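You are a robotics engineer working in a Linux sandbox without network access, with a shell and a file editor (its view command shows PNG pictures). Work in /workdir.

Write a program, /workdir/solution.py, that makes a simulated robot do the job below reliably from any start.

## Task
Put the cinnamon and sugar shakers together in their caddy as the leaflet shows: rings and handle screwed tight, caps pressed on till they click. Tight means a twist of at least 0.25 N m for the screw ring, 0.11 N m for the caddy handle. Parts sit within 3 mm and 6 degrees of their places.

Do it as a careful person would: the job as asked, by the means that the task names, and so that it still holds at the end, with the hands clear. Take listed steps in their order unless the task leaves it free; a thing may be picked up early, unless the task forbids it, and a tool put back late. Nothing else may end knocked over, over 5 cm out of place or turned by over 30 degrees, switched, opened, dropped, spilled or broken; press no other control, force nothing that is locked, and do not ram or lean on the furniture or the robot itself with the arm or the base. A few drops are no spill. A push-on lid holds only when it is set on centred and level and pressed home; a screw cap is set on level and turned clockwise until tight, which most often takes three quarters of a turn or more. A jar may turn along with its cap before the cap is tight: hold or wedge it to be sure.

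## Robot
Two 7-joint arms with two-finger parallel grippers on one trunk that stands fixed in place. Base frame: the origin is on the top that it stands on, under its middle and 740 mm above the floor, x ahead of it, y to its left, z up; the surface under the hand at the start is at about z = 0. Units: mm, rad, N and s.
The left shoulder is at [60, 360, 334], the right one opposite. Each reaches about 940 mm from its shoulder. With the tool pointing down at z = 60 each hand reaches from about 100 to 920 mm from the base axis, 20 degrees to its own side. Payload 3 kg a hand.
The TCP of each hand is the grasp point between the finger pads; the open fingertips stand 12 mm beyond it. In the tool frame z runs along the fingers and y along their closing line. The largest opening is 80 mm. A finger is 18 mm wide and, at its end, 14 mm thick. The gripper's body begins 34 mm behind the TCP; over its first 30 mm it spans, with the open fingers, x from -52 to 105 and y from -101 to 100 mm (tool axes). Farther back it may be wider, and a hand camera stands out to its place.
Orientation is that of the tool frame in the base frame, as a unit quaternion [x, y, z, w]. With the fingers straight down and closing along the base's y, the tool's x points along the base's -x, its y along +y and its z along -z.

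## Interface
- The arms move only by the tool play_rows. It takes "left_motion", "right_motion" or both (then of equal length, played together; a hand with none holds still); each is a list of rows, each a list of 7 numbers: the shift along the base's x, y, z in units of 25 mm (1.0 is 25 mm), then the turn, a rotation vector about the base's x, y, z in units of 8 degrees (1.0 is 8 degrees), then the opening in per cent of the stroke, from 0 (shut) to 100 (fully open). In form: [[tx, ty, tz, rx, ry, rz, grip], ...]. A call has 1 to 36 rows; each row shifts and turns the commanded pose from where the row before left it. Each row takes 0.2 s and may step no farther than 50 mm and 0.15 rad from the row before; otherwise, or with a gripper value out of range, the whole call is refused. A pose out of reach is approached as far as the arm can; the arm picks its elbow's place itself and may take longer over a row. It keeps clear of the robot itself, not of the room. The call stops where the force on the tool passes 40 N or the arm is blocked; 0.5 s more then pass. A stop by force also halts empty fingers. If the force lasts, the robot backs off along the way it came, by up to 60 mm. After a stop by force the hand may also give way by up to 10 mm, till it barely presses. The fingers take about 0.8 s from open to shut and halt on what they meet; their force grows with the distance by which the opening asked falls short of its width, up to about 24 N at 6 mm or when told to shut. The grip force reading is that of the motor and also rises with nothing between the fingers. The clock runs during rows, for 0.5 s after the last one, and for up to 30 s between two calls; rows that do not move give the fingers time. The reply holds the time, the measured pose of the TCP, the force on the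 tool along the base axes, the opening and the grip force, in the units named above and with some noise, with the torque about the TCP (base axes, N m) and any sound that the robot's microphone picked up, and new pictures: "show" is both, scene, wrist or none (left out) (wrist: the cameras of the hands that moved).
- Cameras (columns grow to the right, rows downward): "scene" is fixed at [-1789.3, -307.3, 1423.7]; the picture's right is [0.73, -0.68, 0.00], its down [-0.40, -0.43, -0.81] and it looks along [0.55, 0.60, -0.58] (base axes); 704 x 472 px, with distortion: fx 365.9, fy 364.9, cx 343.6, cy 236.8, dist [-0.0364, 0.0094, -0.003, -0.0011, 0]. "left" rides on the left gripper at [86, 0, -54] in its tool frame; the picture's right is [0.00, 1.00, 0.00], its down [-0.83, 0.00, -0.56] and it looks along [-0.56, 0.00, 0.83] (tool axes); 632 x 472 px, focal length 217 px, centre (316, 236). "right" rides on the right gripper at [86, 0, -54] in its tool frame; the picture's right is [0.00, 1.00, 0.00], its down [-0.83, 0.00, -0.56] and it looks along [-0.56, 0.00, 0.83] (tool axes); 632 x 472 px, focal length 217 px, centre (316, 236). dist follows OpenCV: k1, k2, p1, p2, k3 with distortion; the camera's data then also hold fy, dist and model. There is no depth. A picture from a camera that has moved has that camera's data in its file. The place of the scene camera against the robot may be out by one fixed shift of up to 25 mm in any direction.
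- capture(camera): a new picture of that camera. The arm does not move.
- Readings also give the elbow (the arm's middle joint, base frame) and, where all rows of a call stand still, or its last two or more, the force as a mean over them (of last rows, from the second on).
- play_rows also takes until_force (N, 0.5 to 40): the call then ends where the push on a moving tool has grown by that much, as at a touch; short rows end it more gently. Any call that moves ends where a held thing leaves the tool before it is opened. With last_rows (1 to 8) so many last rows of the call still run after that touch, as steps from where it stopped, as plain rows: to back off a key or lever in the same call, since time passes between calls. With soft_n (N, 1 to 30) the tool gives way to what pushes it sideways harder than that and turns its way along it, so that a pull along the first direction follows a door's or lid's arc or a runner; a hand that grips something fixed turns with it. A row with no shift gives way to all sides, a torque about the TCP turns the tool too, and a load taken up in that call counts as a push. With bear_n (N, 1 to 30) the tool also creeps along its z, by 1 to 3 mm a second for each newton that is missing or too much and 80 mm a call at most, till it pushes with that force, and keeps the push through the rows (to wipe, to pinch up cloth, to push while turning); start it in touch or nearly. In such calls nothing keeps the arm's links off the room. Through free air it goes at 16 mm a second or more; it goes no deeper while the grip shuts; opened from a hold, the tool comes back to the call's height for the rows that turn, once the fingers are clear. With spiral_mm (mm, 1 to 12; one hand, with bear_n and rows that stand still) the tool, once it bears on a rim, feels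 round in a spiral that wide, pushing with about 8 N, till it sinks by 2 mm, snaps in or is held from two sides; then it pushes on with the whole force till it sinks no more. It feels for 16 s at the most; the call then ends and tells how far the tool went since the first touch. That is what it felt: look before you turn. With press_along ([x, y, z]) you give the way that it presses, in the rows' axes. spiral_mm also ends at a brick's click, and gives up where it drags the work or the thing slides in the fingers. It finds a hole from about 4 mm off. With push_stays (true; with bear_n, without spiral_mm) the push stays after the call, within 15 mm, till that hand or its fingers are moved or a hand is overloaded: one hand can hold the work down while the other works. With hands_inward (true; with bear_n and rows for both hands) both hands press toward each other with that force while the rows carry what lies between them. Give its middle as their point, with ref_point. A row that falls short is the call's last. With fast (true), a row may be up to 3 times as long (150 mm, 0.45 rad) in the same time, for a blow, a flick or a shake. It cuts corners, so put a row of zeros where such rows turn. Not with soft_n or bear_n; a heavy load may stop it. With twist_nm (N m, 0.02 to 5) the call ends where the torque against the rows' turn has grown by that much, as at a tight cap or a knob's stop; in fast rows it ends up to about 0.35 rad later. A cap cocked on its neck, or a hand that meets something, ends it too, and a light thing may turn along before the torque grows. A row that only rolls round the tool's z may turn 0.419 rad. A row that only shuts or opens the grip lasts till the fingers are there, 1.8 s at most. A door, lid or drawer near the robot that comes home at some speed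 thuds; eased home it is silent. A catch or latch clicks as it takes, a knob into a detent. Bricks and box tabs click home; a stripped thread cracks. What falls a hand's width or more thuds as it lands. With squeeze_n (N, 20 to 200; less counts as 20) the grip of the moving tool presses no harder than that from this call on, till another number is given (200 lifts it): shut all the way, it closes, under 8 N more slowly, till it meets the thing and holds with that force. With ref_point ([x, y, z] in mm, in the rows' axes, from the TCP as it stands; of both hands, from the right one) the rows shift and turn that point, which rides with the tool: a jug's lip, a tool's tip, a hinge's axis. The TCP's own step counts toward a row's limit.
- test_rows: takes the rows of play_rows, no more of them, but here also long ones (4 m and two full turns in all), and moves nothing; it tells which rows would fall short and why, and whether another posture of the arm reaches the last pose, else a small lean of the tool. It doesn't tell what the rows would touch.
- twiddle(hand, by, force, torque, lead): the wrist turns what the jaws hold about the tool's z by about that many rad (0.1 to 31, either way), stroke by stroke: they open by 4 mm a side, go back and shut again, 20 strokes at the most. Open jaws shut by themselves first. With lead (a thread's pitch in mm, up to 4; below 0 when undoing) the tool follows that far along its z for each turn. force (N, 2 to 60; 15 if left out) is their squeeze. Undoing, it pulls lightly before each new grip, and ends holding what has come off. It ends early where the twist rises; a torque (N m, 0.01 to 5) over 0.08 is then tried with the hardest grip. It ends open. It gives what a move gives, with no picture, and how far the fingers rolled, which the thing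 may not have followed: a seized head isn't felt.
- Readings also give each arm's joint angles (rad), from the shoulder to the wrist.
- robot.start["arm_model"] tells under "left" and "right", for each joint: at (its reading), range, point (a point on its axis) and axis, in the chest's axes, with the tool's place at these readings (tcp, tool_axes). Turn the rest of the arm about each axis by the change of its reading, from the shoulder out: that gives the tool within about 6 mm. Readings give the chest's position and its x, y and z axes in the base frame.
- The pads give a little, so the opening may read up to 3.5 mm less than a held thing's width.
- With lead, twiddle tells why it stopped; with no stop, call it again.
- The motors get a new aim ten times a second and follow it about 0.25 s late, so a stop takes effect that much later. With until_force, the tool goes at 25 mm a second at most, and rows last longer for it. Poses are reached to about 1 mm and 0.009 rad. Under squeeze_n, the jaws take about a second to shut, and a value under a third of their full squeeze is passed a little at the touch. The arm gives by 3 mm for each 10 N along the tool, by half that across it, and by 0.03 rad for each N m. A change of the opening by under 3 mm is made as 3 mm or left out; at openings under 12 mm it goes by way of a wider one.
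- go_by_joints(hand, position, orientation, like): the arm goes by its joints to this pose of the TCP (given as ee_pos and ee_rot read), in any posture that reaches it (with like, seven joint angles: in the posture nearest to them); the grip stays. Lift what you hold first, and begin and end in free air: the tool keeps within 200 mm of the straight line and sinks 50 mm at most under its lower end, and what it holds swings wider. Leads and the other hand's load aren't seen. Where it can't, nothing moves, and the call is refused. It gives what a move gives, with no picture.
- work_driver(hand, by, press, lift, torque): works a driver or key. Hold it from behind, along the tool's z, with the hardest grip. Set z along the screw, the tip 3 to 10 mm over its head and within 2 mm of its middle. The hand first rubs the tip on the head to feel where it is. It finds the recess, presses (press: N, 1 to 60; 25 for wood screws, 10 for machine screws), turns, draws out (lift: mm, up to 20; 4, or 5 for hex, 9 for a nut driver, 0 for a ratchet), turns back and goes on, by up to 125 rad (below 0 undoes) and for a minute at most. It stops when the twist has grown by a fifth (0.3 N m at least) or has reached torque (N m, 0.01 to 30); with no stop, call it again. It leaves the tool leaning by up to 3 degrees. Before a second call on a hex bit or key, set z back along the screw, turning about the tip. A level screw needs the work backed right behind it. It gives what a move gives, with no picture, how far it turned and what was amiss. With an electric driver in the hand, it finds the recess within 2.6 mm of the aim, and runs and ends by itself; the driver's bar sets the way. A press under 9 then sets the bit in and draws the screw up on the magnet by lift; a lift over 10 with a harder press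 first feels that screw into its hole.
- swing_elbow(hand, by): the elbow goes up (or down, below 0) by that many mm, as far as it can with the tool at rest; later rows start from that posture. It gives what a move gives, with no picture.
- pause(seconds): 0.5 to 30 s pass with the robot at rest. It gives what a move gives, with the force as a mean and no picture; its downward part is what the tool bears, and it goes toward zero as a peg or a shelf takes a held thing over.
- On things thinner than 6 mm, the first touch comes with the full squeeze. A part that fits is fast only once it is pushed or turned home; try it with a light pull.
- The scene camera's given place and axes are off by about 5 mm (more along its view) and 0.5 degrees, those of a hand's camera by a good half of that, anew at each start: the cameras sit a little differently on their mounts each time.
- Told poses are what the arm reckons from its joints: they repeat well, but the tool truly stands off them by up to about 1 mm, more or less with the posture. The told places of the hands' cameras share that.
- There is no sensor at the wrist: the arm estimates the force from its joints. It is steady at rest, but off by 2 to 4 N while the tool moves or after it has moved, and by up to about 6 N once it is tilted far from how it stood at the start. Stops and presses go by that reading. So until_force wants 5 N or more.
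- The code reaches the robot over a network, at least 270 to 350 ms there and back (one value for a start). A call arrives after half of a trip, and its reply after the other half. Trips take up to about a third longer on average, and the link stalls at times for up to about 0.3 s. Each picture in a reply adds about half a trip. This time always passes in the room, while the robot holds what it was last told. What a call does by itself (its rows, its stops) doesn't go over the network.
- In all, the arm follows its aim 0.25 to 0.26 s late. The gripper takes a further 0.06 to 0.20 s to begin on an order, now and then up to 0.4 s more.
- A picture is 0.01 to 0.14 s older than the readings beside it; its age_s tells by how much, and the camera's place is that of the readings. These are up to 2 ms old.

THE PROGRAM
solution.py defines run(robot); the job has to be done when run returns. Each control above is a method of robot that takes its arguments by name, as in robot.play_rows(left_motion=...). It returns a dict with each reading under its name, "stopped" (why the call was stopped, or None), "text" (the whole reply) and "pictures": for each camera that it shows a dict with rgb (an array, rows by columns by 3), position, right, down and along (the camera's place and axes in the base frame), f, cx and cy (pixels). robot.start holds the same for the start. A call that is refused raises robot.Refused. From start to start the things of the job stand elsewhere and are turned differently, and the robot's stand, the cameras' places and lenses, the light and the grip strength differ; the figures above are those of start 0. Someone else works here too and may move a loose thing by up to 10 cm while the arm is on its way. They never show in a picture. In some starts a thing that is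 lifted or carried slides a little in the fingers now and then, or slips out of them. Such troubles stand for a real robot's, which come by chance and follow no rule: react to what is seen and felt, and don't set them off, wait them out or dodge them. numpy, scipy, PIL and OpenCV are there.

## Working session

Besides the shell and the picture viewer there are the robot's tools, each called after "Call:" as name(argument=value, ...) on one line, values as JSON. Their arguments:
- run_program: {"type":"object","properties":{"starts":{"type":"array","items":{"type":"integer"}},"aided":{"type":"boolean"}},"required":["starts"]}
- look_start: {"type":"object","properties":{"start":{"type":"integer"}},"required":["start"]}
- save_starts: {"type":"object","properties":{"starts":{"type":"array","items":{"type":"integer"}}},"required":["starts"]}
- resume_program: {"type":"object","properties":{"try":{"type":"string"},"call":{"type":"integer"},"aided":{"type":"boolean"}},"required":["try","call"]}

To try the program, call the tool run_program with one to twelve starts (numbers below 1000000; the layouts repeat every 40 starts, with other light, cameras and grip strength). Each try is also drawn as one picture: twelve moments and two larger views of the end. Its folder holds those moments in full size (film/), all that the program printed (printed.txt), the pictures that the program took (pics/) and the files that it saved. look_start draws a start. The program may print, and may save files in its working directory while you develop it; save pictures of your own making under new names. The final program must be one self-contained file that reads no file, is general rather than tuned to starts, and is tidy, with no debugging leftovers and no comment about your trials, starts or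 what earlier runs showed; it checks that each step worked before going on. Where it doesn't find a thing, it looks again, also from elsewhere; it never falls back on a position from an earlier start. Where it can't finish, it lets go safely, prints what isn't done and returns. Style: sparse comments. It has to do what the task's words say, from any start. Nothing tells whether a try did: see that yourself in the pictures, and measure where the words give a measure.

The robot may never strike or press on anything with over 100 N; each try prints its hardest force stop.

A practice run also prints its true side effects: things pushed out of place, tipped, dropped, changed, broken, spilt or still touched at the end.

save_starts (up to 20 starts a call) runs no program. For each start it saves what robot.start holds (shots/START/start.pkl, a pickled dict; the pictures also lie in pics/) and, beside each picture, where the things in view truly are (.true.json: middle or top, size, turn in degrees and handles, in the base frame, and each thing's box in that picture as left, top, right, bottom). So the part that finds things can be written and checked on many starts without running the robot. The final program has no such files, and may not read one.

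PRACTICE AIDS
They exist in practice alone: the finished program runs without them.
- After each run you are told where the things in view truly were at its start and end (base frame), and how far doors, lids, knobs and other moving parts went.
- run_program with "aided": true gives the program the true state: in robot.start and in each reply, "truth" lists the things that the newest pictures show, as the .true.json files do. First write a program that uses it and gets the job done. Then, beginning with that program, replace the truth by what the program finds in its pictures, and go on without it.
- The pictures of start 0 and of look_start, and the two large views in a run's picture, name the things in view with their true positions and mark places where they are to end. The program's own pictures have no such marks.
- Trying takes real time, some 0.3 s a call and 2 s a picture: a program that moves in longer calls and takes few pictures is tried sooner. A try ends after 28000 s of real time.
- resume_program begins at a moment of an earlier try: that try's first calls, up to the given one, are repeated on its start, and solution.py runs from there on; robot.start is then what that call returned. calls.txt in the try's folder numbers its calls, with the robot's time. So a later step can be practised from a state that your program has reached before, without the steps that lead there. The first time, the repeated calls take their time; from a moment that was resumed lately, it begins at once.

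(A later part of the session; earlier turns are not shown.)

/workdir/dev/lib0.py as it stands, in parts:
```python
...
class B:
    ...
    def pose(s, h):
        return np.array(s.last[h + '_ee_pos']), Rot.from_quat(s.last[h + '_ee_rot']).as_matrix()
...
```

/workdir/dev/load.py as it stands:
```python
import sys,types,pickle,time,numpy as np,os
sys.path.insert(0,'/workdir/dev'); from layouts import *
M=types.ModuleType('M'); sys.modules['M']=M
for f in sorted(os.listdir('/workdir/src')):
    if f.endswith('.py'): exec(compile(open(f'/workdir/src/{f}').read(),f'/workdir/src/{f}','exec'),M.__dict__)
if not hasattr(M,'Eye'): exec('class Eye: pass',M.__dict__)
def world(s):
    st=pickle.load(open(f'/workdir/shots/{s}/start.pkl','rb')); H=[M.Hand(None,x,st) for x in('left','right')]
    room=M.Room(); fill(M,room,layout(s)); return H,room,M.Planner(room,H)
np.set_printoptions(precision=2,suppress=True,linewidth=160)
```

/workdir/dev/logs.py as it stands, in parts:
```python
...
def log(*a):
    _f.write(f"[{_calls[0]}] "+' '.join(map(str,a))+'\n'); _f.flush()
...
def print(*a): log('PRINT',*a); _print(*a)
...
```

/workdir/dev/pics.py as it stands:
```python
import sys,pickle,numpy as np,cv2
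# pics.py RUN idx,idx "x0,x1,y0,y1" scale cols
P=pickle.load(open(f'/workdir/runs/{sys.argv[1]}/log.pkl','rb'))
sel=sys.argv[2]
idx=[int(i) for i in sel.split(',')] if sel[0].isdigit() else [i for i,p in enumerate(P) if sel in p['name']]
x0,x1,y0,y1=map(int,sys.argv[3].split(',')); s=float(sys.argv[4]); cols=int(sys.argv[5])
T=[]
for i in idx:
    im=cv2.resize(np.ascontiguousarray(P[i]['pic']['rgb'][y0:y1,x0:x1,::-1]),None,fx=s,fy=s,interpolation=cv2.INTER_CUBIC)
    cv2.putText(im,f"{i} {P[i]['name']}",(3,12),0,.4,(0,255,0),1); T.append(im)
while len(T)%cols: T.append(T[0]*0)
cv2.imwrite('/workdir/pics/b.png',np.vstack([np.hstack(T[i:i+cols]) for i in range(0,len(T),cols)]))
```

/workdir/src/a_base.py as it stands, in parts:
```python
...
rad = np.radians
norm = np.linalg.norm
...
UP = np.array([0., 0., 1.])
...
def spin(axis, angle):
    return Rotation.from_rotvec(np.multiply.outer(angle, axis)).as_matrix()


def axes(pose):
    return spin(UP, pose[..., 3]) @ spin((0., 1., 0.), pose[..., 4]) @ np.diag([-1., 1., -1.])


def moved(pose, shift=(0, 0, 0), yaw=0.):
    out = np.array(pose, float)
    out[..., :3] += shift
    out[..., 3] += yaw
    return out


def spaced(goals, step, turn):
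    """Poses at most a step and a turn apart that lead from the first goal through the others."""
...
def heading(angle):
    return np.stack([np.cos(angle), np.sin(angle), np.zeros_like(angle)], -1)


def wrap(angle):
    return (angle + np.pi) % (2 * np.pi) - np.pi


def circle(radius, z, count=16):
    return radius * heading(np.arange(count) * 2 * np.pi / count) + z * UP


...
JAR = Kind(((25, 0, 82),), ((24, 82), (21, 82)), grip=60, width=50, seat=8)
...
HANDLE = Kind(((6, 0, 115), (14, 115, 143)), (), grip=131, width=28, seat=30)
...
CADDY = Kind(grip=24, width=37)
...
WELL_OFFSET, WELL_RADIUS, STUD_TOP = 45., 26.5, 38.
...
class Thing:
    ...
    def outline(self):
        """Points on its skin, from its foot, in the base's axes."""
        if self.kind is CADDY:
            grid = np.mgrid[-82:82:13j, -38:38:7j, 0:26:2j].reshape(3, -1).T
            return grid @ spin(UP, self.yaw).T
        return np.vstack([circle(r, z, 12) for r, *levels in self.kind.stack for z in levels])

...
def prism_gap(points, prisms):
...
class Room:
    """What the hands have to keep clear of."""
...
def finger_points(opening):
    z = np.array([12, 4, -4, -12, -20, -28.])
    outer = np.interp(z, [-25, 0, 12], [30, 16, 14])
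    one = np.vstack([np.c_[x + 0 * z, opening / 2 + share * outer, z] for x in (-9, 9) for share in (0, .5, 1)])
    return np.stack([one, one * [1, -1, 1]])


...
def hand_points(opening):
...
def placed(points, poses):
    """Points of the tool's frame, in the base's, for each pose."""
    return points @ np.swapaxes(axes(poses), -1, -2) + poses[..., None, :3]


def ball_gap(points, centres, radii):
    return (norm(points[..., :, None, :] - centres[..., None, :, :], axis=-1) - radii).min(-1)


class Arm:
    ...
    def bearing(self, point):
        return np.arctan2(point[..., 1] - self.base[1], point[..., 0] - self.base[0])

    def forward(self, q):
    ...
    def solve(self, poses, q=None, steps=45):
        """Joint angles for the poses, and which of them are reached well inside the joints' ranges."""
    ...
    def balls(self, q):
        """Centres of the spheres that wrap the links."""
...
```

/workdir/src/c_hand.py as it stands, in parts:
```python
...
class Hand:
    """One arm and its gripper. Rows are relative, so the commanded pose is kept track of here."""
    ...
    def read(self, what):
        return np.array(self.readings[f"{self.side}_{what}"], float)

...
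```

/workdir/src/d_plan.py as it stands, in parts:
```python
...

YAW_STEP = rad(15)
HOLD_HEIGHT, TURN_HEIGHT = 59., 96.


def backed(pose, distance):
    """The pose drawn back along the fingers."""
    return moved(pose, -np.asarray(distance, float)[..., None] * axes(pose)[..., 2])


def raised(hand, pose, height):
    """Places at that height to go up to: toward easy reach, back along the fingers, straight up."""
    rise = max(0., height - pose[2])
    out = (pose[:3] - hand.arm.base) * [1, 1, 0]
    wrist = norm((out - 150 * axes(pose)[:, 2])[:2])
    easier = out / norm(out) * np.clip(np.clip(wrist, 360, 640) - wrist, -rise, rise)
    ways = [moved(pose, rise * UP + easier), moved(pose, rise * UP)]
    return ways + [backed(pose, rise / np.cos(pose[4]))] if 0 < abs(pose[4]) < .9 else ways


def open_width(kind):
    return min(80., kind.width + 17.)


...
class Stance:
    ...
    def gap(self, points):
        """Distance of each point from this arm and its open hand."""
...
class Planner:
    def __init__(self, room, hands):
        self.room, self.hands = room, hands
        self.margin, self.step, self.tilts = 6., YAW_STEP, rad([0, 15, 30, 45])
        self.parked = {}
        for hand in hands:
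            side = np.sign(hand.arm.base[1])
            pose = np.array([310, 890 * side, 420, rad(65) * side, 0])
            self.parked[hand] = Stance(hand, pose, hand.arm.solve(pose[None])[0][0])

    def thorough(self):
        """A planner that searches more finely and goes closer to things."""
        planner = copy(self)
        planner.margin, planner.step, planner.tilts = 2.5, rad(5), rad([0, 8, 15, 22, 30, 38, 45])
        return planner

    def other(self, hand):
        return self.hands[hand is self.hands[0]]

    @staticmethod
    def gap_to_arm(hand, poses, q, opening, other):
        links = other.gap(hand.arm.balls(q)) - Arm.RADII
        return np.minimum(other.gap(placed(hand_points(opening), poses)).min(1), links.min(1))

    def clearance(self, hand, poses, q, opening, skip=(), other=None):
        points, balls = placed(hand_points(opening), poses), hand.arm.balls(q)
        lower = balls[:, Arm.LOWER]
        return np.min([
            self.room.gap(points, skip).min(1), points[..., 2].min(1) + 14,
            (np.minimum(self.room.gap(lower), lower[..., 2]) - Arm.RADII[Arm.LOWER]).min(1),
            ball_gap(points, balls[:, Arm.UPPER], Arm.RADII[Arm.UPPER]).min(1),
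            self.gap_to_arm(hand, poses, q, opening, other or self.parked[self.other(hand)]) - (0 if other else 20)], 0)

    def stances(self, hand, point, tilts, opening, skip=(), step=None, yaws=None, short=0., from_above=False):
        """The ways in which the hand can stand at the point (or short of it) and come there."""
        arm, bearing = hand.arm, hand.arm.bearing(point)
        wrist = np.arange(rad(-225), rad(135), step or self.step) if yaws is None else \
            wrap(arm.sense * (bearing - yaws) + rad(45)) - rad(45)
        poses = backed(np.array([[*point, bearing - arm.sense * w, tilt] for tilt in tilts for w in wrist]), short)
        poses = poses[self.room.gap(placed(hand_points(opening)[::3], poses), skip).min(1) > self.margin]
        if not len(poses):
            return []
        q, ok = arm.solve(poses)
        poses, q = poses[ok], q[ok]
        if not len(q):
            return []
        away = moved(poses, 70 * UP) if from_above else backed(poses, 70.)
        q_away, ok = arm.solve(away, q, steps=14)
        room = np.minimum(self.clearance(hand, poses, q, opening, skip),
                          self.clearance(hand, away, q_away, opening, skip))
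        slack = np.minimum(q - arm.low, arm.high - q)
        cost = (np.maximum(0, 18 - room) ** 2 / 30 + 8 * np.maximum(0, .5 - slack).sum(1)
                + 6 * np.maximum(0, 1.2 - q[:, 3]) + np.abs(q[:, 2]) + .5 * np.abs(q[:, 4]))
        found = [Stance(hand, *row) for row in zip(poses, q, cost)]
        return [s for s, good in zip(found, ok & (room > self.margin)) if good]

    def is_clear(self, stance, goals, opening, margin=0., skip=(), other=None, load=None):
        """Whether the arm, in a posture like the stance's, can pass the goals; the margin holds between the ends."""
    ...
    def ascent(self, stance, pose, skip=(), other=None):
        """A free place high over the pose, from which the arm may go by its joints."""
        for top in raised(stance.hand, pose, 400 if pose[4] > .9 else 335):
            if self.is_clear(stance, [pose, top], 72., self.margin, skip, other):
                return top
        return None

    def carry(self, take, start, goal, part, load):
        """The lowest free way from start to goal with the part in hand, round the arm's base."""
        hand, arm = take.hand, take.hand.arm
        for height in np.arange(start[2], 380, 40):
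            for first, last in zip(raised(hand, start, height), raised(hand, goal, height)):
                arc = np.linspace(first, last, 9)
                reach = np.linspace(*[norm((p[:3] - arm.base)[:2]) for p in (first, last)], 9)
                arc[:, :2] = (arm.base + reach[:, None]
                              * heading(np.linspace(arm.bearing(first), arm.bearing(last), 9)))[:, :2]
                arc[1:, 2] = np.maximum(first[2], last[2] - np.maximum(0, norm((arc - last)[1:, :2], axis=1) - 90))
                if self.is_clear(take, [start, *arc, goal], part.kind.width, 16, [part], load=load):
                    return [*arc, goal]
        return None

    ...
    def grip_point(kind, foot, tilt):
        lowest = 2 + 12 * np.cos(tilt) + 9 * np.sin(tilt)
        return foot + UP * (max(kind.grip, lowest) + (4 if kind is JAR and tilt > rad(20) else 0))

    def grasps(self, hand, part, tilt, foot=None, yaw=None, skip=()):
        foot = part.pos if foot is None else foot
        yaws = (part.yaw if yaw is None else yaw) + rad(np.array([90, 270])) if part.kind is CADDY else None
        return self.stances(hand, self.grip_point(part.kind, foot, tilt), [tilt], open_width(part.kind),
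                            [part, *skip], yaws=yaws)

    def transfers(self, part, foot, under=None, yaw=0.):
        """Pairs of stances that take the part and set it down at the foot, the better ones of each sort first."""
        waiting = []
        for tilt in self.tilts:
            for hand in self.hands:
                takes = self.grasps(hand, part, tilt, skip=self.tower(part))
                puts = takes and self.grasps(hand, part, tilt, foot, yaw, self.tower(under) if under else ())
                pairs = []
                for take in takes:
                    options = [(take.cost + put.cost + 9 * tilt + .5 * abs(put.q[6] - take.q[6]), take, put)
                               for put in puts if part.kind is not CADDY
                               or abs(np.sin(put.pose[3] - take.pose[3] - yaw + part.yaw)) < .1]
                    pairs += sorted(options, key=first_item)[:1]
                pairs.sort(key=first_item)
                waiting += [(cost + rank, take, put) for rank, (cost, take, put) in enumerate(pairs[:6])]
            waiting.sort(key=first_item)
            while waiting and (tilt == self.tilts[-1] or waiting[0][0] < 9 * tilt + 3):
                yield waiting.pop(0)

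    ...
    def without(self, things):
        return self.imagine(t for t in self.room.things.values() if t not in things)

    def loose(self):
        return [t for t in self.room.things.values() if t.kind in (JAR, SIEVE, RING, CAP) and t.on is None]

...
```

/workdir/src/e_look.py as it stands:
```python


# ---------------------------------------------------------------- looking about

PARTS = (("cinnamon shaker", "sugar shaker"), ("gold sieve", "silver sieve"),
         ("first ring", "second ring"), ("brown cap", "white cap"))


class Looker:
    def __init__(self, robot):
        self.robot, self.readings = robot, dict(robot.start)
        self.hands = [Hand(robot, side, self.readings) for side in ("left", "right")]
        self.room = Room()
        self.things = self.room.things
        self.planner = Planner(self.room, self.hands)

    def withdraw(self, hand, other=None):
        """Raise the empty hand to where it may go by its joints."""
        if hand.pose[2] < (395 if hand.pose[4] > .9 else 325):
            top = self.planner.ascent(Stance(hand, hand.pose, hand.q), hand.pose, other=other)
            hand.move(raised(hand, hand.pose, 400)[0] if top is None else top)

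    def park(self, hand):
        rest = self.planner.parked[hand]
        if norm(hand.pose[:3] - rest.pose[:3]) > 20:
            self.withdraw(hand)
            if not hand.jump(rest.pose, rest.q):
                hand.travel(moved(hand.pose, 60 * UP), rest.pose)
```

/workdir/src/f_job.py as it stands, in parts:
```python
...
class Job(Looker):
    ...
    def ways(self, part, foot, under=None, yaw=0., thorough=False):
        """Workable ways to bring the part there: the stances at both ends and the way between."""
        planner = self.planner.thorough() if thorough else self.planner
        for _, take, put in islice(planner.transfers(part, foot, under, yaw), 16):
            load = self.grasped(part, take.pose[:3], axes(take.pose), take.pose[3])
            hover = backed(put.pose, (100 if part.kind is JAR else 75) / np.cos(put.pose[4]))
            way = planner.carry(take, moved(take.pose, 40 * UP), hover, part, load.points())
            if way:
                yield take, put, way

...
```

View /workdir/pics/b.png

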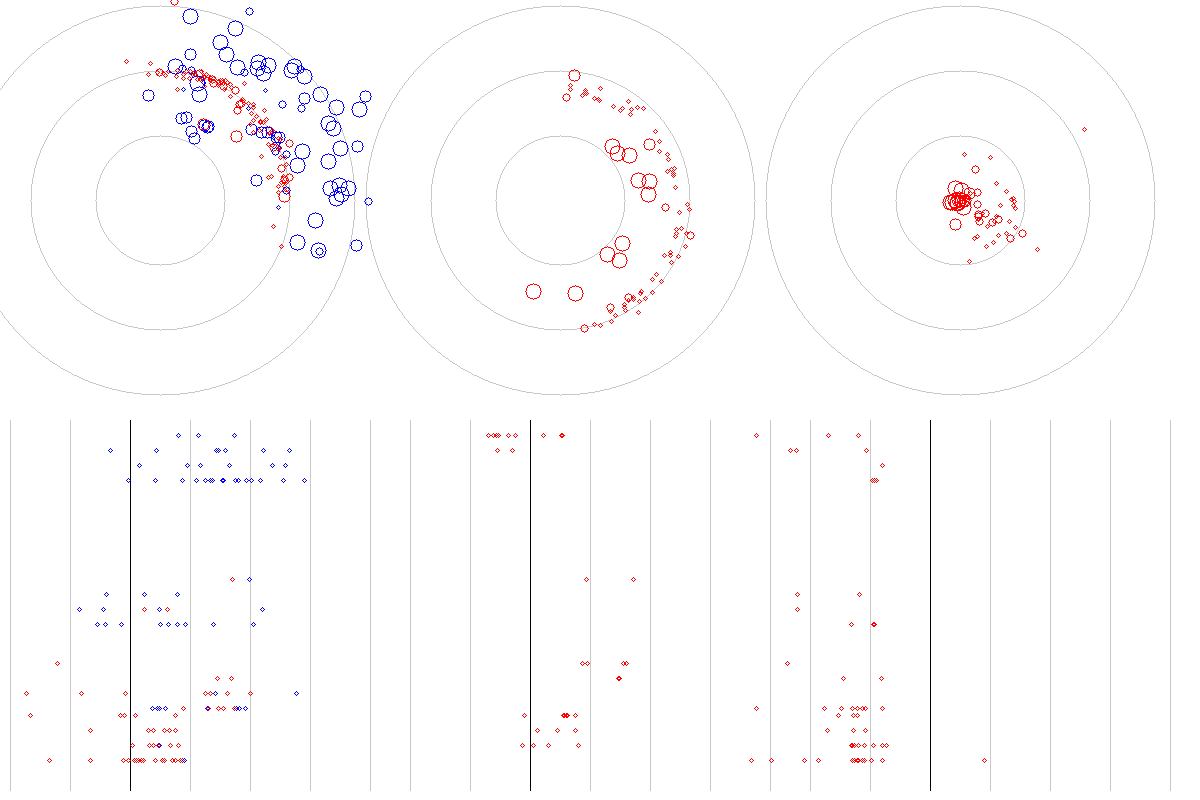

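```bash
cd /workdir/dev && cat > t3.py <<'E'
from load import *
out,st,Q=pickle.load(open('/workdir/runs/028_start6/probe.pkl','rb'))
D=pickle.load(open('probeD.pkl','rb'))
H={x:M.Hand(None,x,st) for x in('left','right')}; room=M.Room(); P=M.Planner(room,list(H.values()))
R=[]
for d in D:
    if 'other' not in d['why']: continue
    h=H[d['side']]; o=P.other(h); qo=Q[d['side']=='left']
    _,_,pts,_=o.arm.forward(qo[None]); sh,el=pts[0,1],pts[0,3]; up=pts[0,2]
    seg=np.vstack([np.linspace(sh-[0,0,190],sh,12),np.linspace(sh,up,16)])
    hp=M.placed(M.hand_points(80.),d['p']); b=h.arm.balls(d['q'][None])[0]
    dh=M.norm(hp[:,None]-seg,axis=-1); db=M.norm(b[:,None]-seg,axis=-1)
    i,j=np.unravel_index(dh.argmin(),dh.shape); k,l=np.unravel_index(db.argmin(),db.shape)
    R.append((round(d['p'][2]),round(np.degrees(d['p'][4])),round(dh.min()),round(seg[j,2]),M.hand_points(80.)[i].round().astype(int).tolist(),round(db.min()),int(k),round(seg[l,2]),round(db[8:11].min()),round(db[11].min()),round(db[12].min())))
for r in sorted(R)[::2]: print(*r)
B=[d for d in D if 'body' in d['why'] and d['k']<3]
for z in (16,60,130):
  for nm,f in (('finger',lambda l:l[2]>-33),('cam',lambda l:l[0]>60),('body',lambda l:l[2]<=-33 and l[0]<=60)):
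    v=[d['d'] for d in B if round(d['p'][2])==z and f(d['loc'])]
    if v: print(z,nm,len(v),np.percentile(v,[0,20,50,80,100]).round())
E
python3 t3.py
```

```text
16 0 97 144 [-25, 95, -128] 156 12 161 168 156 156
16 0 110 144 [-55, -17, -82] 152 8 230 152 156 156
16 15 87 161 [-25, -95, -160] 144 11 213 172 144 155
16 15 125 161 [-25, 38, -160] 141 11 213 184 141 155
60 0 97 178 [25, -95, -112] 167 11 265 196 167 167
60 0 103 178 [-25, 95, -112] 174 11 265 212 174 174
60 0 103 178 [25, 95, -112] 178 11 265 235 178 178
60 0 120 178 [-25, -95, -112] 151 9 265 151 190 190
60 0 130 144 [-55, -17, -82] 179 9 265 179 186 186
60 15 161 213 [-25, -95, -160] 193 11 265 213 193 206
130 0 65 230 [21, -103, -100] 170 12 282 246 170 170
130 0 68 230 [-21, 103, -100] 173 12 282 229 173 173
130 0 94 230 [-7, 103, -100] 197 12 282 201 197 197
130 0 104 230 [-21, -103, -100] 163 9 334 163 203 203
130 0 136 213 [-55, -17, -82] 192 12 282 205 192 192
130 0 157 213 [-55, 17, -82] 166 9 334 166 213 213
130 15 67 196 [7, -103, -67] 172 12 282 263 175 172
130 15 177 196 [-55, -17, -82] 197 9 334 197 201 216
130 30 67 161 [7, 103, -34] 183 12 265 184 195 183
130 45 102 161 [21, -103, -34] 193 9 355 193 257 234
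250 0 119 418 [25, 95, -160] 166 8 460 166 209 211
250 0 126 299 [109, -14, -47] 212 9 439 212 221 221
250 0 130 355 [21, -103, -100] 186 9 460 186 229 230
250 0 135 355 [-21, 103, -100] 188 9 460 188 231 233
250 0 139 355 [-21, 103, -100] 179 8 460 179 240 242
250 0 144 334 [-55, -17, -82] 176 8 460 176 199 200
250 0 145 334 [-55, -17, -82] 138 9 460 138 196 199
250 0 153 355 [-21, 103, -100] 242 8 439 242 257 257
250 15 118 299 [-21, -103, -50] 223 12 397 257 225 223
250 15 142 334 [-21, 103, -100] 240 11 439 245 240 243
250 15 146 282 [21, -103, -34] 237 9 460 237 259 255
250 30 116 282 [21, 103, -34] 205 8 481 205 259 243
250 30 132 376 [-25, 95, -160] 211 11 439 240 211 224
250 30 148 334 [-21, -103, -100] 216 9 481 216 251 251
250 45 109 282 [21, -103, -34] 217 9 481 217 274 249
250 45 130 334 [21, 103, -100] 238 12 355 244 250 238
16 finger 5 [85. 85. 89. 92. 96.]
16 cam 45 [ 82.  90.  94. 103. 105.]
16 body 98 [ 83.  92.  98. 101. 111.]
60 finger 1 [104. 104. 104. 104. 104.]
60 cam 8 [ 79.  85.  92.  97. 100.]
60 body 14 [ 96.  98. 101. 105. 176.]
130 cam 2 [81. 84. 89. 93. 96.]
130 body 3 [67. 71. 77. 88. 96.]
```

```bash
cd /workdir && cat > dev/ed.py <<'E'
def sub(path, old, new, count=1):
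    path='/workdir/'+path; s=open(path).read(); assert old in s, (path, old[:70]); open(path,'w').write(s.replace(old,new,count))
def between(path, start, end, new):
    path='/workdir/'+path; s=open(path).read(); i=s.index(start); j=s.index(end,i) if end else len(s); open(path,'w').write(s[:i]+new+s[j:])
A,B,C,P,L,J='src/a_base.py','src/b_eye.py','src/c_hand.py','src/d_plan.py','src/e_look.py','src/f_job.py'
E
cd dev && python3 - <<'E'
from ed import *
between(P,'    def clearance(','    def stances(','''    def gap_to_shoulders(self, hand, points):
        """Distance from the space round the arms' bases that the robot keeps a hand out of."""
        bases = [(*h.arm.base[:2], 0, 0, 0, 94, 125, 0) for h in self.hands]
        shoulder = self.other(hand).arm.base + np.outer([170, 330, 430], UP)
        return np.minimum(prism_gap(points, bases), ball_gap(points, shoulder, np.array([92, 140, 128])))

    def clearance(self, hand, poses, q, opening, skip=(), other=None):
        points, balls = placed(hand_points(opening), poses), hand.arm.balls(q)
        lower = balls[:, Arm.LOWER]
        links = np.min([self.room.gap(lower), self.gap_to_shoulders(hand, lower), lower[..., 2]], 0)
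        gaps = [self.room.gap(points, skip), self.gap_to_shoulders(hand, points), points[..., 2] + 14,
                links - Arm.RADII[Arm.LOWER], ball_gap(points, balls[:, Arm.UPPER], Arm.RADII[Arm.UPPER])]
        room = np.hstack(gaps).min(1)
        return np.minimum(room, self.gap_to_arm(hand, poses, q, opening, other)) if other else room

''')
E
cat > t3.py <<'E'
from load import *
out,st,Q=pickle.load(open('/workdir/runs/028_start6/probe.pkl','rb'))
D=pickle.load(open('probeD.pkl','rb'))
H={x:M.Hand(None,x,st) for x in('left','right')}; room=M.Room(); P=M.Planner(room,list(H.values()))
for k in (1,2):
  for why in('body','other'):
    for z in(16,60,130,250):
        v=[P.clearance(H[d['side']],d['p'][None],d['q'][None],80.)[0] for d in D if d['k']==k and why in d['why'] and round(d['p'][2])==z]
        if v: print(k,why,z,len(v),np.percentile(v,[0,20,50,80,95,100]).round())
print(sorted((round(M.norm((d['p'][:3]-d['tgt'])[:2])),round(np.degrees(d['p'][4]))) for d in D if d['k']<3 and round(d['p'][2])==16)[:14])
for s in range(40):
    H,room,P=world(s); T=room.things; res=[]
    for t in P.loose()+[T[k] for k in('handle','caddy') if k in T]:
        bare=P.without([x for x in P.loose() if x is not t])
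        for lv,pl in enumerate((bare,bare.thorough(),None)):
            if pl is None or any(P.thorough().ascent(g,M.backed(g.pose,70.)) is not None for tilt in pl.tilts for h in H for g in pl.grasps(h,t,tilt,skip=[t])[:12]): break
        if lv: res.append((t.name,t.pos[:2].tolist(),lv,round(min(M.norm((t.pos-h.arm.base)[:2]) for h in H))))
    if res or len(T)<11: print(s,len(T),res)
E
python3 t3.py
```

```text
1 body 16 84 [-46.  -8.   2.   6.   9.  11.]
1 body 60 17 [-34. -20.  -4.   6.   8.   8.]
1 body 130 3 [-39. -34. -27. -15.  -9.  -7.]
1 other 16 8 [-29. -19. -12. -10.  -8.  -7.]
1 other 60 12 [-37. -31. -12.  -8.   0.   9.]
1 other 130 19 [-65. -55. -35. -23.  -3.  -1.]
1 other 250 32 [-44. -24. -13.   0.   7.  13.]
2 body 16 64 [-11.  -5.   1.   5.   7.  11.]
2 body 60 6 [ 6. 10. 11. 24. 24. 24.]
2 body 130 2 [12. 14. 17. 19. 21. 21.]
2 body 250 11 [-14. -11.  -7.   4.  11.  11.]
[(126, 45), (127, 45), (128, 45), (131, 45), (132, 45), (134, 45), (135, 45), (135, 45), (135, 45), (135, 45), (136, 45), (137, 45), (138, 45), (138, 45)]
1 10 []
5 10 [('gold sieve', [229.0, 274.0], 1, 190)]
6 11 [('ring 1', [140.0, -252.0], 2, 134)]
8 7 []
9 10 []
10 9 []
11 10 []
12 10 [('caddy', [159.0, 4.0], 2, 369)]
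14 10 []
15 11 [('white cap', [180.0, 239.0], 2, 171)]
16 8 [('ring 1', [131.0, -453.0], 2, 117)]
17 11 [('ring 2', [21.0, 160.0], 1, 204)]
18 8 []
20 9 [('sugar shaker', [64.0, 234.0], 2, 126)]
21 10 []
25 10 []
27 10 []
29 9 []
32 10 []
33 10 []
37 10 []
39 10 []
```

```bash
cd /workdir/dev && cat > mklay.py <<'E'
import pickle,glob,json,re,os,numpy as np
# complete layouts from the survey pictures of logged runs
for f in sorted(glob.glob('/workdir/runs/*/log.pkl')):
    s=int(re.search(r'start(\d+)',f)[1])%40
    if int(f.split('/')[3][:3])<20 or os.path.exists(f'/workdir/dev/lay{s}.json'): continue
    P=pickle.load(open(f,'rb')); T={}
    for p in P[:18]:
        if re.match(r'\d+_|cal|survey',p.get('name','')):
            for t in p.get('truth') or []: T.setdefault((t['name'],tuple(t['centre'])),t)
    if len(T)>=11: json.dump(list(T.values()),open(f'/workdir/dev/lay{s}.json','w'),default=lambda o:np.asarray(o).tolist()); print('new',s,len(T))
E
python3 mklay.py; ls lay*.json; cat > t3.py <<'E'
from load import *
for s,nm in ((15,'white cap'),(20,'sugar shaker'),(6,'ring 1'),(16,'ring 1'),(5,'gold sieve')):
    H,room,P=world(s); T=room.things; t=T[nm]
    print(s,t.pos,[(k,v.pos[:2].tolist()) for k,v in T.items() if v is not t and M.norm(v.pos-t.pos)<200])
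    bare=P.without([x for x in P.loose() if x is not t]).thorough()
    for h in H:
      for tilt in np.radians([-22,-12,0,15,30,45,60,75]):
        if tilt>.8 and t.kind is not M.JAR: continue
        res=[]
        for short in (0,8,16,22):
            yaws=np.radians(np.arange(0,360,7.5)); n=0; ok=0; best=-99
            pt=P.grip_point(t.kind,t.pos,abs(tilt))
            wr=M.wrap(h.arm.sense*(h.arm.bearing(pt)-yaws)+M.rad(45))-M.rad(45)
            poses=np.array([[*pt,h.arm.bearing(pt)-h.arm.sense*w,tilt] for w in wr]); poses[:,:3]+=np.sign(tilt+1e-6)*short*M.heading(poses[:,3])
            q,ok=h.arm.solve(poses); c=bare.clearance(h,poses,q,M.open_width(t.kind),[t])
            res.append((round(c.max()),round(c[ok].max()) if ok.any() else None))
        if res[-1][0]>0: print('  ',h.side,round(np.degrees(tilt)),res)
E
python3 t3.py
```

```text
new 16 19
new 31 23
new 0 19
new 1 21
new 2 19
new 3 19
new 17 20
new 5 19
new 6 19
lay0.json
lay1.json
lay16.json
lay17.json
lay2.json
lay3.json
lay31.json
lay5.json
lay6.json
15 [180. 239.   0.] [('ring 2', [262.0, 95.0]), ('handle', [283.0, 201.0]), ('holder', [283.0, 201.0])]
   left -22 [(-4, None), (-6, None), (-1, None), (4, None)]
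   left -12 [(9, None), (9, None), (9, None), (5, None)]
   left 0 [(16, None), (15, 15), (15, -8), (10, -14)]
   left 30 [(-6, -34), (-3, -38), (3, -8), (8, -7)]
   left 45 [(-1, -1), (5, 5), (11, 11), (16, 16)]
   right -12 [(16, 16), (16, 16), (9, 9), (5, 5)]
   right 0 [(6, 6), (11, 11), (16, 16), (16, 16)]
20 [ 64. 234.   0.] []
   left -22 [(-1, None), (5, None), (13, None), (19, None)]
   left -12 [(-12, None), (-5, None), (3, None), (9, None)]
   left 30 [(-1, None), (6, None), (14, None), (18, None)]
   left 45 [(18, None), (26, None), (34, 34), (36, 36)]
   left 60 [(9, 9), (17, 17), (17, 17), (18, 18)]
   left 75 [(9, 9), (12, 12), (14, 14), (19, 19)]
   right -22 [(-1, -1), (0, 0), (7, 7), (11, 11)]
   right -12 [(-14, -14), (-8, -8), (-4, -4), (1, 1)]
   right 45 [(-8, -8), (-1, -1), (5, 5), (9, 9)]
   right 60 [(-8, -8), (-1, -1), (7, 7), (12, 12)]
   right 75 [(-2, -7), (6, 0), (10, 8), (13, 13)]
6 [ 140. -252.    0.] [('gold sieve', [294.0, -154.0]), ('silver sieve', [211.0, -171.0]), ('brown cap', [232.0, -246.0])]
   left -22 [(5, 5), (13, 13), (16, 16), (16, 16)]
   left -12 [(-4, -4), (3, 3), (11, 11), (16, 16)]
   left 45 [(2, 2), (5, 5), (13, 11), (16, 16)]
   right -22 [(5, None), (13, None), (16, None), (16, None)]
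   right -12 [(-4, None), (3, None), (10, None), (16, None)]
   right 30 [(-8, None), (-6, None), (1, None), (5, None)]
   right 45 [(2, 2), (6, 6), (13, 13), (16, 16)]
16 [ 131. -453.    0.] [('silver sieve', [191.0, -276.0])]
   right -22 [(-12, None), (-4, None), (1, None), (7, None)]
   right 45 [(-9, None), (-1, -1), (2, 2), (2, 2)]
5 [229. 274.   0.] [('handle', [321.0, 200.0]), ('holder', [321.0, 200.0])]
   left -22 [(10, None), (4, None), (1, None), (3, -4)]
   left -12 [(17, None), (18, None), (19, -5), (15, None)]
   left 0 [(23, None), (23, None), (23, 10), (21, 20)]
   left 15 [(21, None), (19, None), (13, None), (8, None)]
   left 30 [(0, -4), (1, -2), (3, 1), (6, 2)]
   left 45 [(1, 1), (4, 4), (9, 9), (12, 12)]
   right -12 [(21, 21), (21, 21), (19, 19), (15, 15)]
   right 0 [(19, 19), (22, 22), (22, 22), (23, 23)]
   right 15 [(3, 3), (8, 8), (11, 11), (8, 8)]
   right 30 [(-2, -2), (-2, -2), (-1, -1), (2, 2)]
   right 45 [(1, -7), (4, -7), (9, -6), (12, -6)]
```

```bash
cd /workdir/dev && python3 - <<'E'
from ed import *
between(P,'def raised(','def open_width','''def raised(hand, pose, height):
    """Places at that height to go up to: toward easy reach, straight up, off the other arm, back along the fingers."""
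    rise = max(0., height - pose[2])
    out = (pose[:3] - hand.arm.base) * [1, 1, 0]
    wrist = norm((out - 150 * axes(pose)[:, 2])[:2])
    easier = out / norm(out) * np.clip(np.clip(wrist, 360, 640) - wrist, -rise, rise)
    off = (pose[:3] - hand.arm.base * [1, -1, 1]) * [1, 1, 0]
    shifts = [easier, 0, off / norm(off) * min(rise, 150), heading(pose[3]) * rise * np.tan(np.clip(pose[4], -.8, .8))]
    return [moved(pose, rise * UP + shift) for shift in shifts]


''')
sub(P,"self.margin, self.step, self.tilts = 6., YAW_STEP, rad([0, 15, 30, 45])","self.margin, self.short, self.step, self.tilts = 6., 0., YAW_STEP, rad([0, 15, 30, 45])")
sub(P,"        planner.margin, planner.step, planner.tilts = 2.5, rad(5), rad([0, 8, 15, 22, 30, 38, 45])\n","        planner.margin, planner.short, planner.step = 2.5, 5., rad(5)\n        planner.tilts = rad([0, 8, -12, 15, -22, 22, 30, 38, 45, 60, 75])\n")
sub(P,'''        poses = backed(np.array([[*point, bearing - arm.sense * w, tilt] for tilt in tilts for w in wrist]), short)
        poses = poses[self.room.gap(placed(hand_points(opening)[::3], poses), skip).min(1) > self.margin]
''','''        poses = np.array([[*point, bearing - arm.sense * w, tilt] for tilt in tilts for w in wrist])
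        poses[:, :3] += short * np.sign(poses[:, 4:]) * heading(poses[:, 3])
        points = placed(hand_points(opening)[::3], poses)
        poses = poses[np.minimum(self.room.gap(points, skip), points[..., 2] + 14).min(1) > self.margin]
''')
sub(P,"self.room.gap(points, skip), self.gap_to_shoulders(hand, points), points[..., 2] + 14,","self.room.gap(points, skip), self.gap_to_shoulders(hand, points), self.gap_to_table(points),")
sub(P,"np.minimum(self.room.gap(points, skip), points[..., 2] + 14).min(1)","np.minimum(self.room.gap(points, skip), points[..., 2] + 14).min(1)")
sub(P,"    def gap_to_shoulders(",'''    @staticmethod
    def gap_to_table(points):
        """The fingers may all but touch the table."""
        return points[..., 2] + np.where(np.arange(points.shape[-2]) < FINGER_POINTS, 14, -2)

    def gap_to_shoulders(''')
sub(P,"YAW_STEP = rad(15)\n","YAW_STEP = rad(15)\nFINGER_POINTS = finger_points(0).size // 3\n")
sub(P,"lowest = 2 + 12 * np.cos(tilt) + 9 * np.sin(tilt)","lowest = 2 + 12 * np.cos(tilt) + 9 * abs(np.sin(tilt))")
sub(P,"[part, *skip], yaws=yaws)","[part, *skip], yaws=yaws, short=self.short * (part.kind is not CADDY))")
sub(P,"take.cost + put.cost + 9 * tilt","take.cost + put.cost + 9 * abs(tilt)")
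sub(P,"waiting[0][0] < 9 * tilt + 3","waiting[0][0] < 9 * abs(tilt) + 3")
sub(P,"HOLD_HEIGHT, TURN_HEIGHT = 59., 96.","HOLD_HEIGHT, TURN_HEIGHT = 60., 96.")
sub(P,'''    def carry(self, take, start, goal, part, load):
        """The lowest free way from start to goal with the part in hand, round the arm's base."""
''','''    def carry(self, take, start, goal, end, part, load):
        """The lowest free way from start to goal with the part in hand, round the arm's base; it goes on to the end."""
''')
sub(P,"[start, *arc, goal], part.kind.width, 16","[start, *arc, goal, end], part.kind.width, 16")
sub(P,"    @staticmethod\n    def windows",'''    def drags(self, part):
        """Stances that only just get hold of a part in a tight corner, each with the pose to slide it to."""
        stances, opening = [], 30. if part.kind is CADDY else open_width(part.kind)
        for hand in self.hands:
            if part.kind is CADDY:
                for corner in np.mgrid[-1:2:2, -1:2:2, 1:2].reshape(3, -1).T:
                    wall = part.pos + spin(UP, part.yaw) @ (corner * [WELL_OFFSET, 32, CADDY.grip])
                    stances += self.stances(hand, wall, rad([0, 15]), opening, [part], yaws=part.yaw + rad([0, 180]))
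            else:
                point = self.grip_point(part.kind, part.pos, rad(45))
                for short in (10, 16, 21):
                    stances += self.stances(hand, point, rad([45, 60]), opening, [part], short=short)
        for stance in sorted(stances, key=lambda s: s.cost)[:20]:
            load = (part.pos + part.outline() - stance.pose[:3]) @ axes(stance.pose)
            shifts = circle(65., 1., 12)
            freedom = self.room.gap(part.pos + shifts + 100 * UP, [part]) - norm(part.pos + shifts - MIDDLE, axis=1)
            for shift in shifts[np.argsort(-freedom)[:3]]:
                end = moved(stance.pose, shift)
                if (self.is_clear(stance, [stance.pose, end, backed(end, 70.)], opening, skip=[part])
                        and self.room.gap(placed(load, spaced([stance.pose, end], 15., 1.)), [part]).min() > 1):
                    yield stance, end, opening
                    break

    @staticmethod
    def windows''')
sub(P,"YAW_STEP = rad(15)\n","YAW_STEP = rad(15)\nMIDDLE = np.array([380., 0., 0.])\n")
sub(J,'''            hover = backed(put.pose, (100 if part.kind is JAR else 75) / np.cos(put.pose[4]))
            way = planner.carry(take, moved(take.pose, 40 * UP), hover, part, load.points())
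''','''            height = 100 if part.kind in (JAR, HANDLE) else 75
            above = moved(put.pose, height * UP)
            hover = moved(above, height * np.tan(min(put.pose[4], .7)) * heading(put.pose[3]))
            way = planner.carry(take, moved(take.pose, 40 * UP), hover, above, part, load.points())
''')
E
cat > t3.py <<'E'
from load import *
for s in range(40):
    H,room,P=world(s); T=room.things; res=[]
    job=M.Job.__new__(M.Job)
    for t in P.loose()+[T[k] for k in('handle','caddy') if k in T]:
        bare=P.without([x for x in T.values() if x is not t and x.kind not in(M.HANDLE,M.HOLDER)]); job.planner=bare
        foot=np.array([370,-40,t.kind.seat if t.kind is not M.HANDLE else 30]); t0=time.process_time()
        if 'handle' in T and M.norm(T['handle'].pos[:2]-foot[:2])<200: foot[1]=T['handle'].pos[1]-250*np.sign(T['handle'].pos[1])
        for lv in (0,1,2,3):
            if lv<2:
                w=next((w for w in job.ways(t,foot,yaw=1.5,thorough=lv) if bare.thorough().ascent(w[0],M.backed(w[0].pose,70.)) is not None),None)
            elif lv==2: w=next(bare.thorough().drags(t),None)
            if w: break
        if lv: res.append((t.name,t.pos[:2].tolist(),lv,w and (w[0].hand.side,np.degrees(w[0].pose[3:]).round().tolist(),round(float(w[0].cost),1)),round(time.process_time()-t0,1)))
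    if res: print(s,res)
E
python3 t3.py
```

```text
1 [('brown cap', [99.0, 39.0], 2, ('left', [-23.0, 45.0], 5.4), 0.5)]
5 [('gold sieve', [229.0, 274.0], 1, ('right', [110.0, -12.0], 0.2), 0.8)]
6 [('ring 1', [140.0, -252.0], 1, ('left', [-128.0, -22.0], 2.5), 0.5)]
10 [('white cap', [75.0, 214.0], 1, ('right', [134.0, -22.0], 3.1), 2.0), ('caddy', [238.0, -55.0], 2, ('left', [-193.0, 0.0], 0.0), 0.5)]
12 [('ring 1', [71.0, 120.0], 1, ('right', [9.0, 38.0], 1.0), 12.1), ('caddy', [159.0, 4.0], 2, ('left', [-3.0, 15.0], 0.4), 0.1)]
15 [('white cap', [180.0, 239.0], 1, ('right', [129.0, -12.0], 0.4), 0.6)]
16 [('ring 1', [131.0, -453.0], 3, None, 0.5)]
17 [('ring 2', [21.0, 160.0], 1, ('right', [314.0, 15.0], 7.7), 1.1)]
20 [('sugar shaker', [64.0, 234.0], 1, ('left', [-63.0, 60.0], 5.0), 1.1)]
27 [('caddy', [165.0, 62.0], 1, ('right', [90.0, 8.0], 0.2), 2.5)]
31 [('caddy', [367.0, 363.0], 2, ('right', [37.0, 0.0], 0.0), 0.6)]
```

```bash
cd /workdir/dev && cat > t3.py <<'E'
from load import *
H,room,P=world(16); T=room.things; t=[x for x in P.loose() if x.pos[1]<-440][0]; h=H[1]
print(room.fixed[-2:], h.arm.low,h.arm.high)
pt=P.grip_point(t.kind,t.pos,.78)
for short in (16,21):
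  for y in range(-90,-10,10):
    p=np.r_[pt,np.radians(y),np.radians(45)]; p[:3]+=short*M.heading(p[3]); q,ok=h.arm.solve(p[None])
    pts=M.placed(M.hand_points(73.),p[None]); b=h.arm.balls(q)
    print(short,y,ok,q[0,3].round(2),room.gap(pts,[t]).min().round(),P.gap_to_shoulders(h,pts).min().round(),P.gap_to_table(pts).min().round(),M.ball_gap(pts,b[:,:4],M.Arm.RADII[:4]).min().round(),P.clearance(h,p[None],q,73.,[t]).round())
E
python3 t3.py
```

```text
[(-10, 360, 0, 80, 95, 0, 70, 0), (np.float64(317.0), np.float64(-630.0), np.float64(-1.5707963267948966), 80, 105, 0, 36, 0)] [-2.86 -1.73 -2.86  0.1  -2.86 -0.58 -3.65] [2.86 1.73 2.86 3.04 2.86 3.12 2.08]
16 -90 [ True] 2.97 10.0 2.0 6.0 136.0 [2.]
16 -80 [ True] 2.96 14.0 2.0 6.0 137.0 [2.]
16 -70 [ True] 2.95 21.0 2.0 6.0 138.0 [2.]
16 -60 [ True] 2.95 13.0 2.0 6.0 140.0 [2.]
16 -50 [ True] 2.94 14.0 2.0 6.0 140.0 [2.]
16 -40 [ True] 2.95 13.0 2.0 6.0 139.0 [2.]
16 -30 [ True] 2.95 24.0 2.0 6.0 138.0 [2.]
16 -20 [ True] 2.96 24.0 2.0 6.0 137.0 [2.]
21 -90 [ True] 2.95 11.0 2.0 6.0 139.0 [2.]
21 -80 [ True] 2.94 18.0 2.0 6.0 140.0 [2.]
21 -70 [ True] 2.94 24.0 2.0 6.0 141.0 [2.]
21 -60 [ True] 2.93 8.0 2.0 6.0 142.0 [2.]
21 -50 [ True] 2.93 9.0 2.0 6.0 143.0 [2.]
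21 -40 [ True] 2.93 8.0 2.0 6.0 142.0 [2.]
21 -30 [ True] 2.94 23.0 2.0 6.0 140.0 [2.]
21 -20 [ True] 2.95 28.0 2.0 6.0 139.0 [2.]
```

```bash
cd /workdir/dev && python3 - <<'E'
from ed import *
sub(P,"0, 0, 0, 94, 125, 0)","0, 0, 0, 94, 122, 0)")
sub(P,"for short in (10, 16, 21):","for short in (14, 20):")
sub(P,"for stance in sorted(stances, key=lambda s: s.cost)[:20]:","for stance in sorted(stances, key=lambda s: s.cost)[::3][:12]:")
E
cat > t3.py <<'E'
from load import *
for s,f in((16,lambda t:t.pos[1]<-440),(1,lambda t:t.name=='brown cap'),(12,lambda t:t.name=='caddy')):
    H,room,P=world(s); T=room.things; t=[x for x in T.values() if f(x)][0]; t0=time.process_time()
    for st,end,o in list(P.thorough().drags(t))[:4]: print(s,st.hand.side,st.pose[:3]-t.pos,np.degrees(st.pose[3:]),round(st.cost,1),end[:3]-st.pose[:3])
    print(time.process_time()-t0)
E
python3 t3.py
```

```text
16 right [ 12.1  -15.92  16.85] [-52.77  45.  ] 8.7 [56.29 32.5   1.  ]
16 right [ 14.68 -13.58  16.85] [-42.77  45.  ] 8.8 [56.29 32.5   1.  ]
16 right [  7.57 -18.51  16.85] [-67.77  45.  ] 8.8 [56.29 32.5   1.  ]
16 right [  5.92 -19.1   16.85] [-72.77  45.  ] 8.9 [56.29 32.5   1.  ]
0.26560105500000003
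1 left [13.64 -3.16 16.85] [-13.03  45.  ] 7.5 [56.29 32.5   1.  ]
1 left [13.65 14.62 16.85] [46.97 45.  ] 11.0 [56.29 32.5   1.  ]
0.38668170700000004
12 right [46.61 29.6  24.  ] [-3.  0.] 0.9 [ 56.29 -32.5    1.  ]
12 left [ 43.26 -34.31  24.  ] [-3.  0.] 1.6 [ 56.29 -32.5    1.  ]
12 left [46.61 29.6  24.  ] [-3.  0.] 2.3 [ 56.29 -32.5    1.  ]
0.16505572700000015
```

```bash
cd /workdir && python3 -c "
import pickle
P=pickle.load(open('runs/027_start3/log.pkl','rb'))
print([(i,p['name']) for i,p in enumerate(P)]); print(P[0]['pic'].keys()); print(P[0]['truth'][0])"; python3 dev/pics.py 027_start3 2,3,10,12 0,632,0,410 1 2
```

```text
[(0, '390_-350'), (1, '230_-350'), (2, '230_-120'), (3, '390_-120'), (4, '390_110'), (5, '230_110'), (6, '230_340'), (7, '390_340'), (8, '390_570'), (9, '230_570'), (10, 'calleft0'), (11, 'calleft1'), (12, 'calleft2'), (13, 'calleft3'), (14, 'calright0'), (15, 'calright1'), (16, 'calright2'), (17, 'calright3'), (18, 'spot caddy'), (19, 'inspect caddy'), (20, 'spot caddy'), (21, 'spot cinnamon shaker'), (22, 'inspect cinnamon shaker'), (23, 'spot cinnamon shaker'), (24, 'spot sugar shaker'), (25, 'spot sugar shaker'), (26, 'spot sugar shaker'), (27, 'inspect sugar shaker'), (28, 'spot sugar shaker'), (29, 'spot gold sieve'), (30, 'inspect gold sieve'), (31, 'spot gold sieve'), (32, 'spot silver sieve'), (33, 'inspect silver sieve'), (34, 'spot silver sieve'), (35, 'spot first ring'), (36, 'inspect first ring'), (37, 'spot first ring'), (38, 'spot first ring'), (39, 'spot first ring'), (40, 'spot second ring'), (41, 'inspect second ring'), (42, 'spot second ring'), (43, 'spot second ring'), (44, 'spot second ring'), (45, 'spot brown cap'), (46, 'inspect brown cap'), (47, 'spot brown cap'), (48, 'spot brown cap'), (49, 'spot brown cap'),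 (50, 'spot white cap'), (51, 'inspect white cap'), (52, 'spot white cap'), (53, 'spot white cap'), (54, 'spot white cap'), (55, 'spot handle'), (56, 'inspect handle'), (57, 'spot handle'), (58, 'spot handle'), (59, 'spot handle')]
dict_keys(['position', 'right', 'down', 'along', 'f', 'cx', 'cy', 'age_s', 'rgb'])
{'name': 'shaker caddy', 'centre': [323.0, -133.0, 19.0], 'size': [164.0, 76.0, 38.0], 'yaw': -96.0, 'tilt': 0, 'foot_top_z': [0.0, 38.0]}
```

View /workdir/pics/b.png

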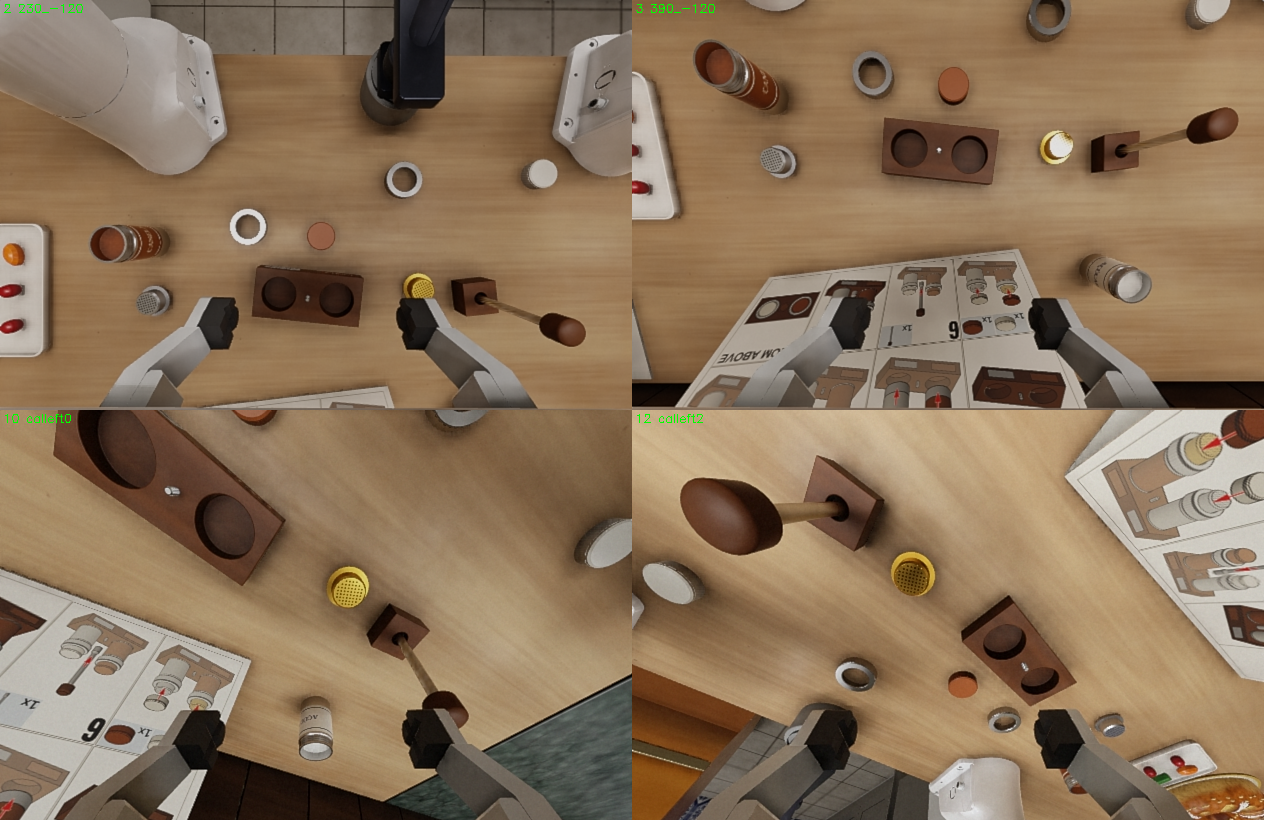

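```bash
cd /workdir && python3 dev/pics.py 027_start3 18,19,21,22,23,27,29,30,31,35,36,37,39,46,47,49,55,56,57,59 156,476,130,410 0.95 5
```

```text
(no output)
```

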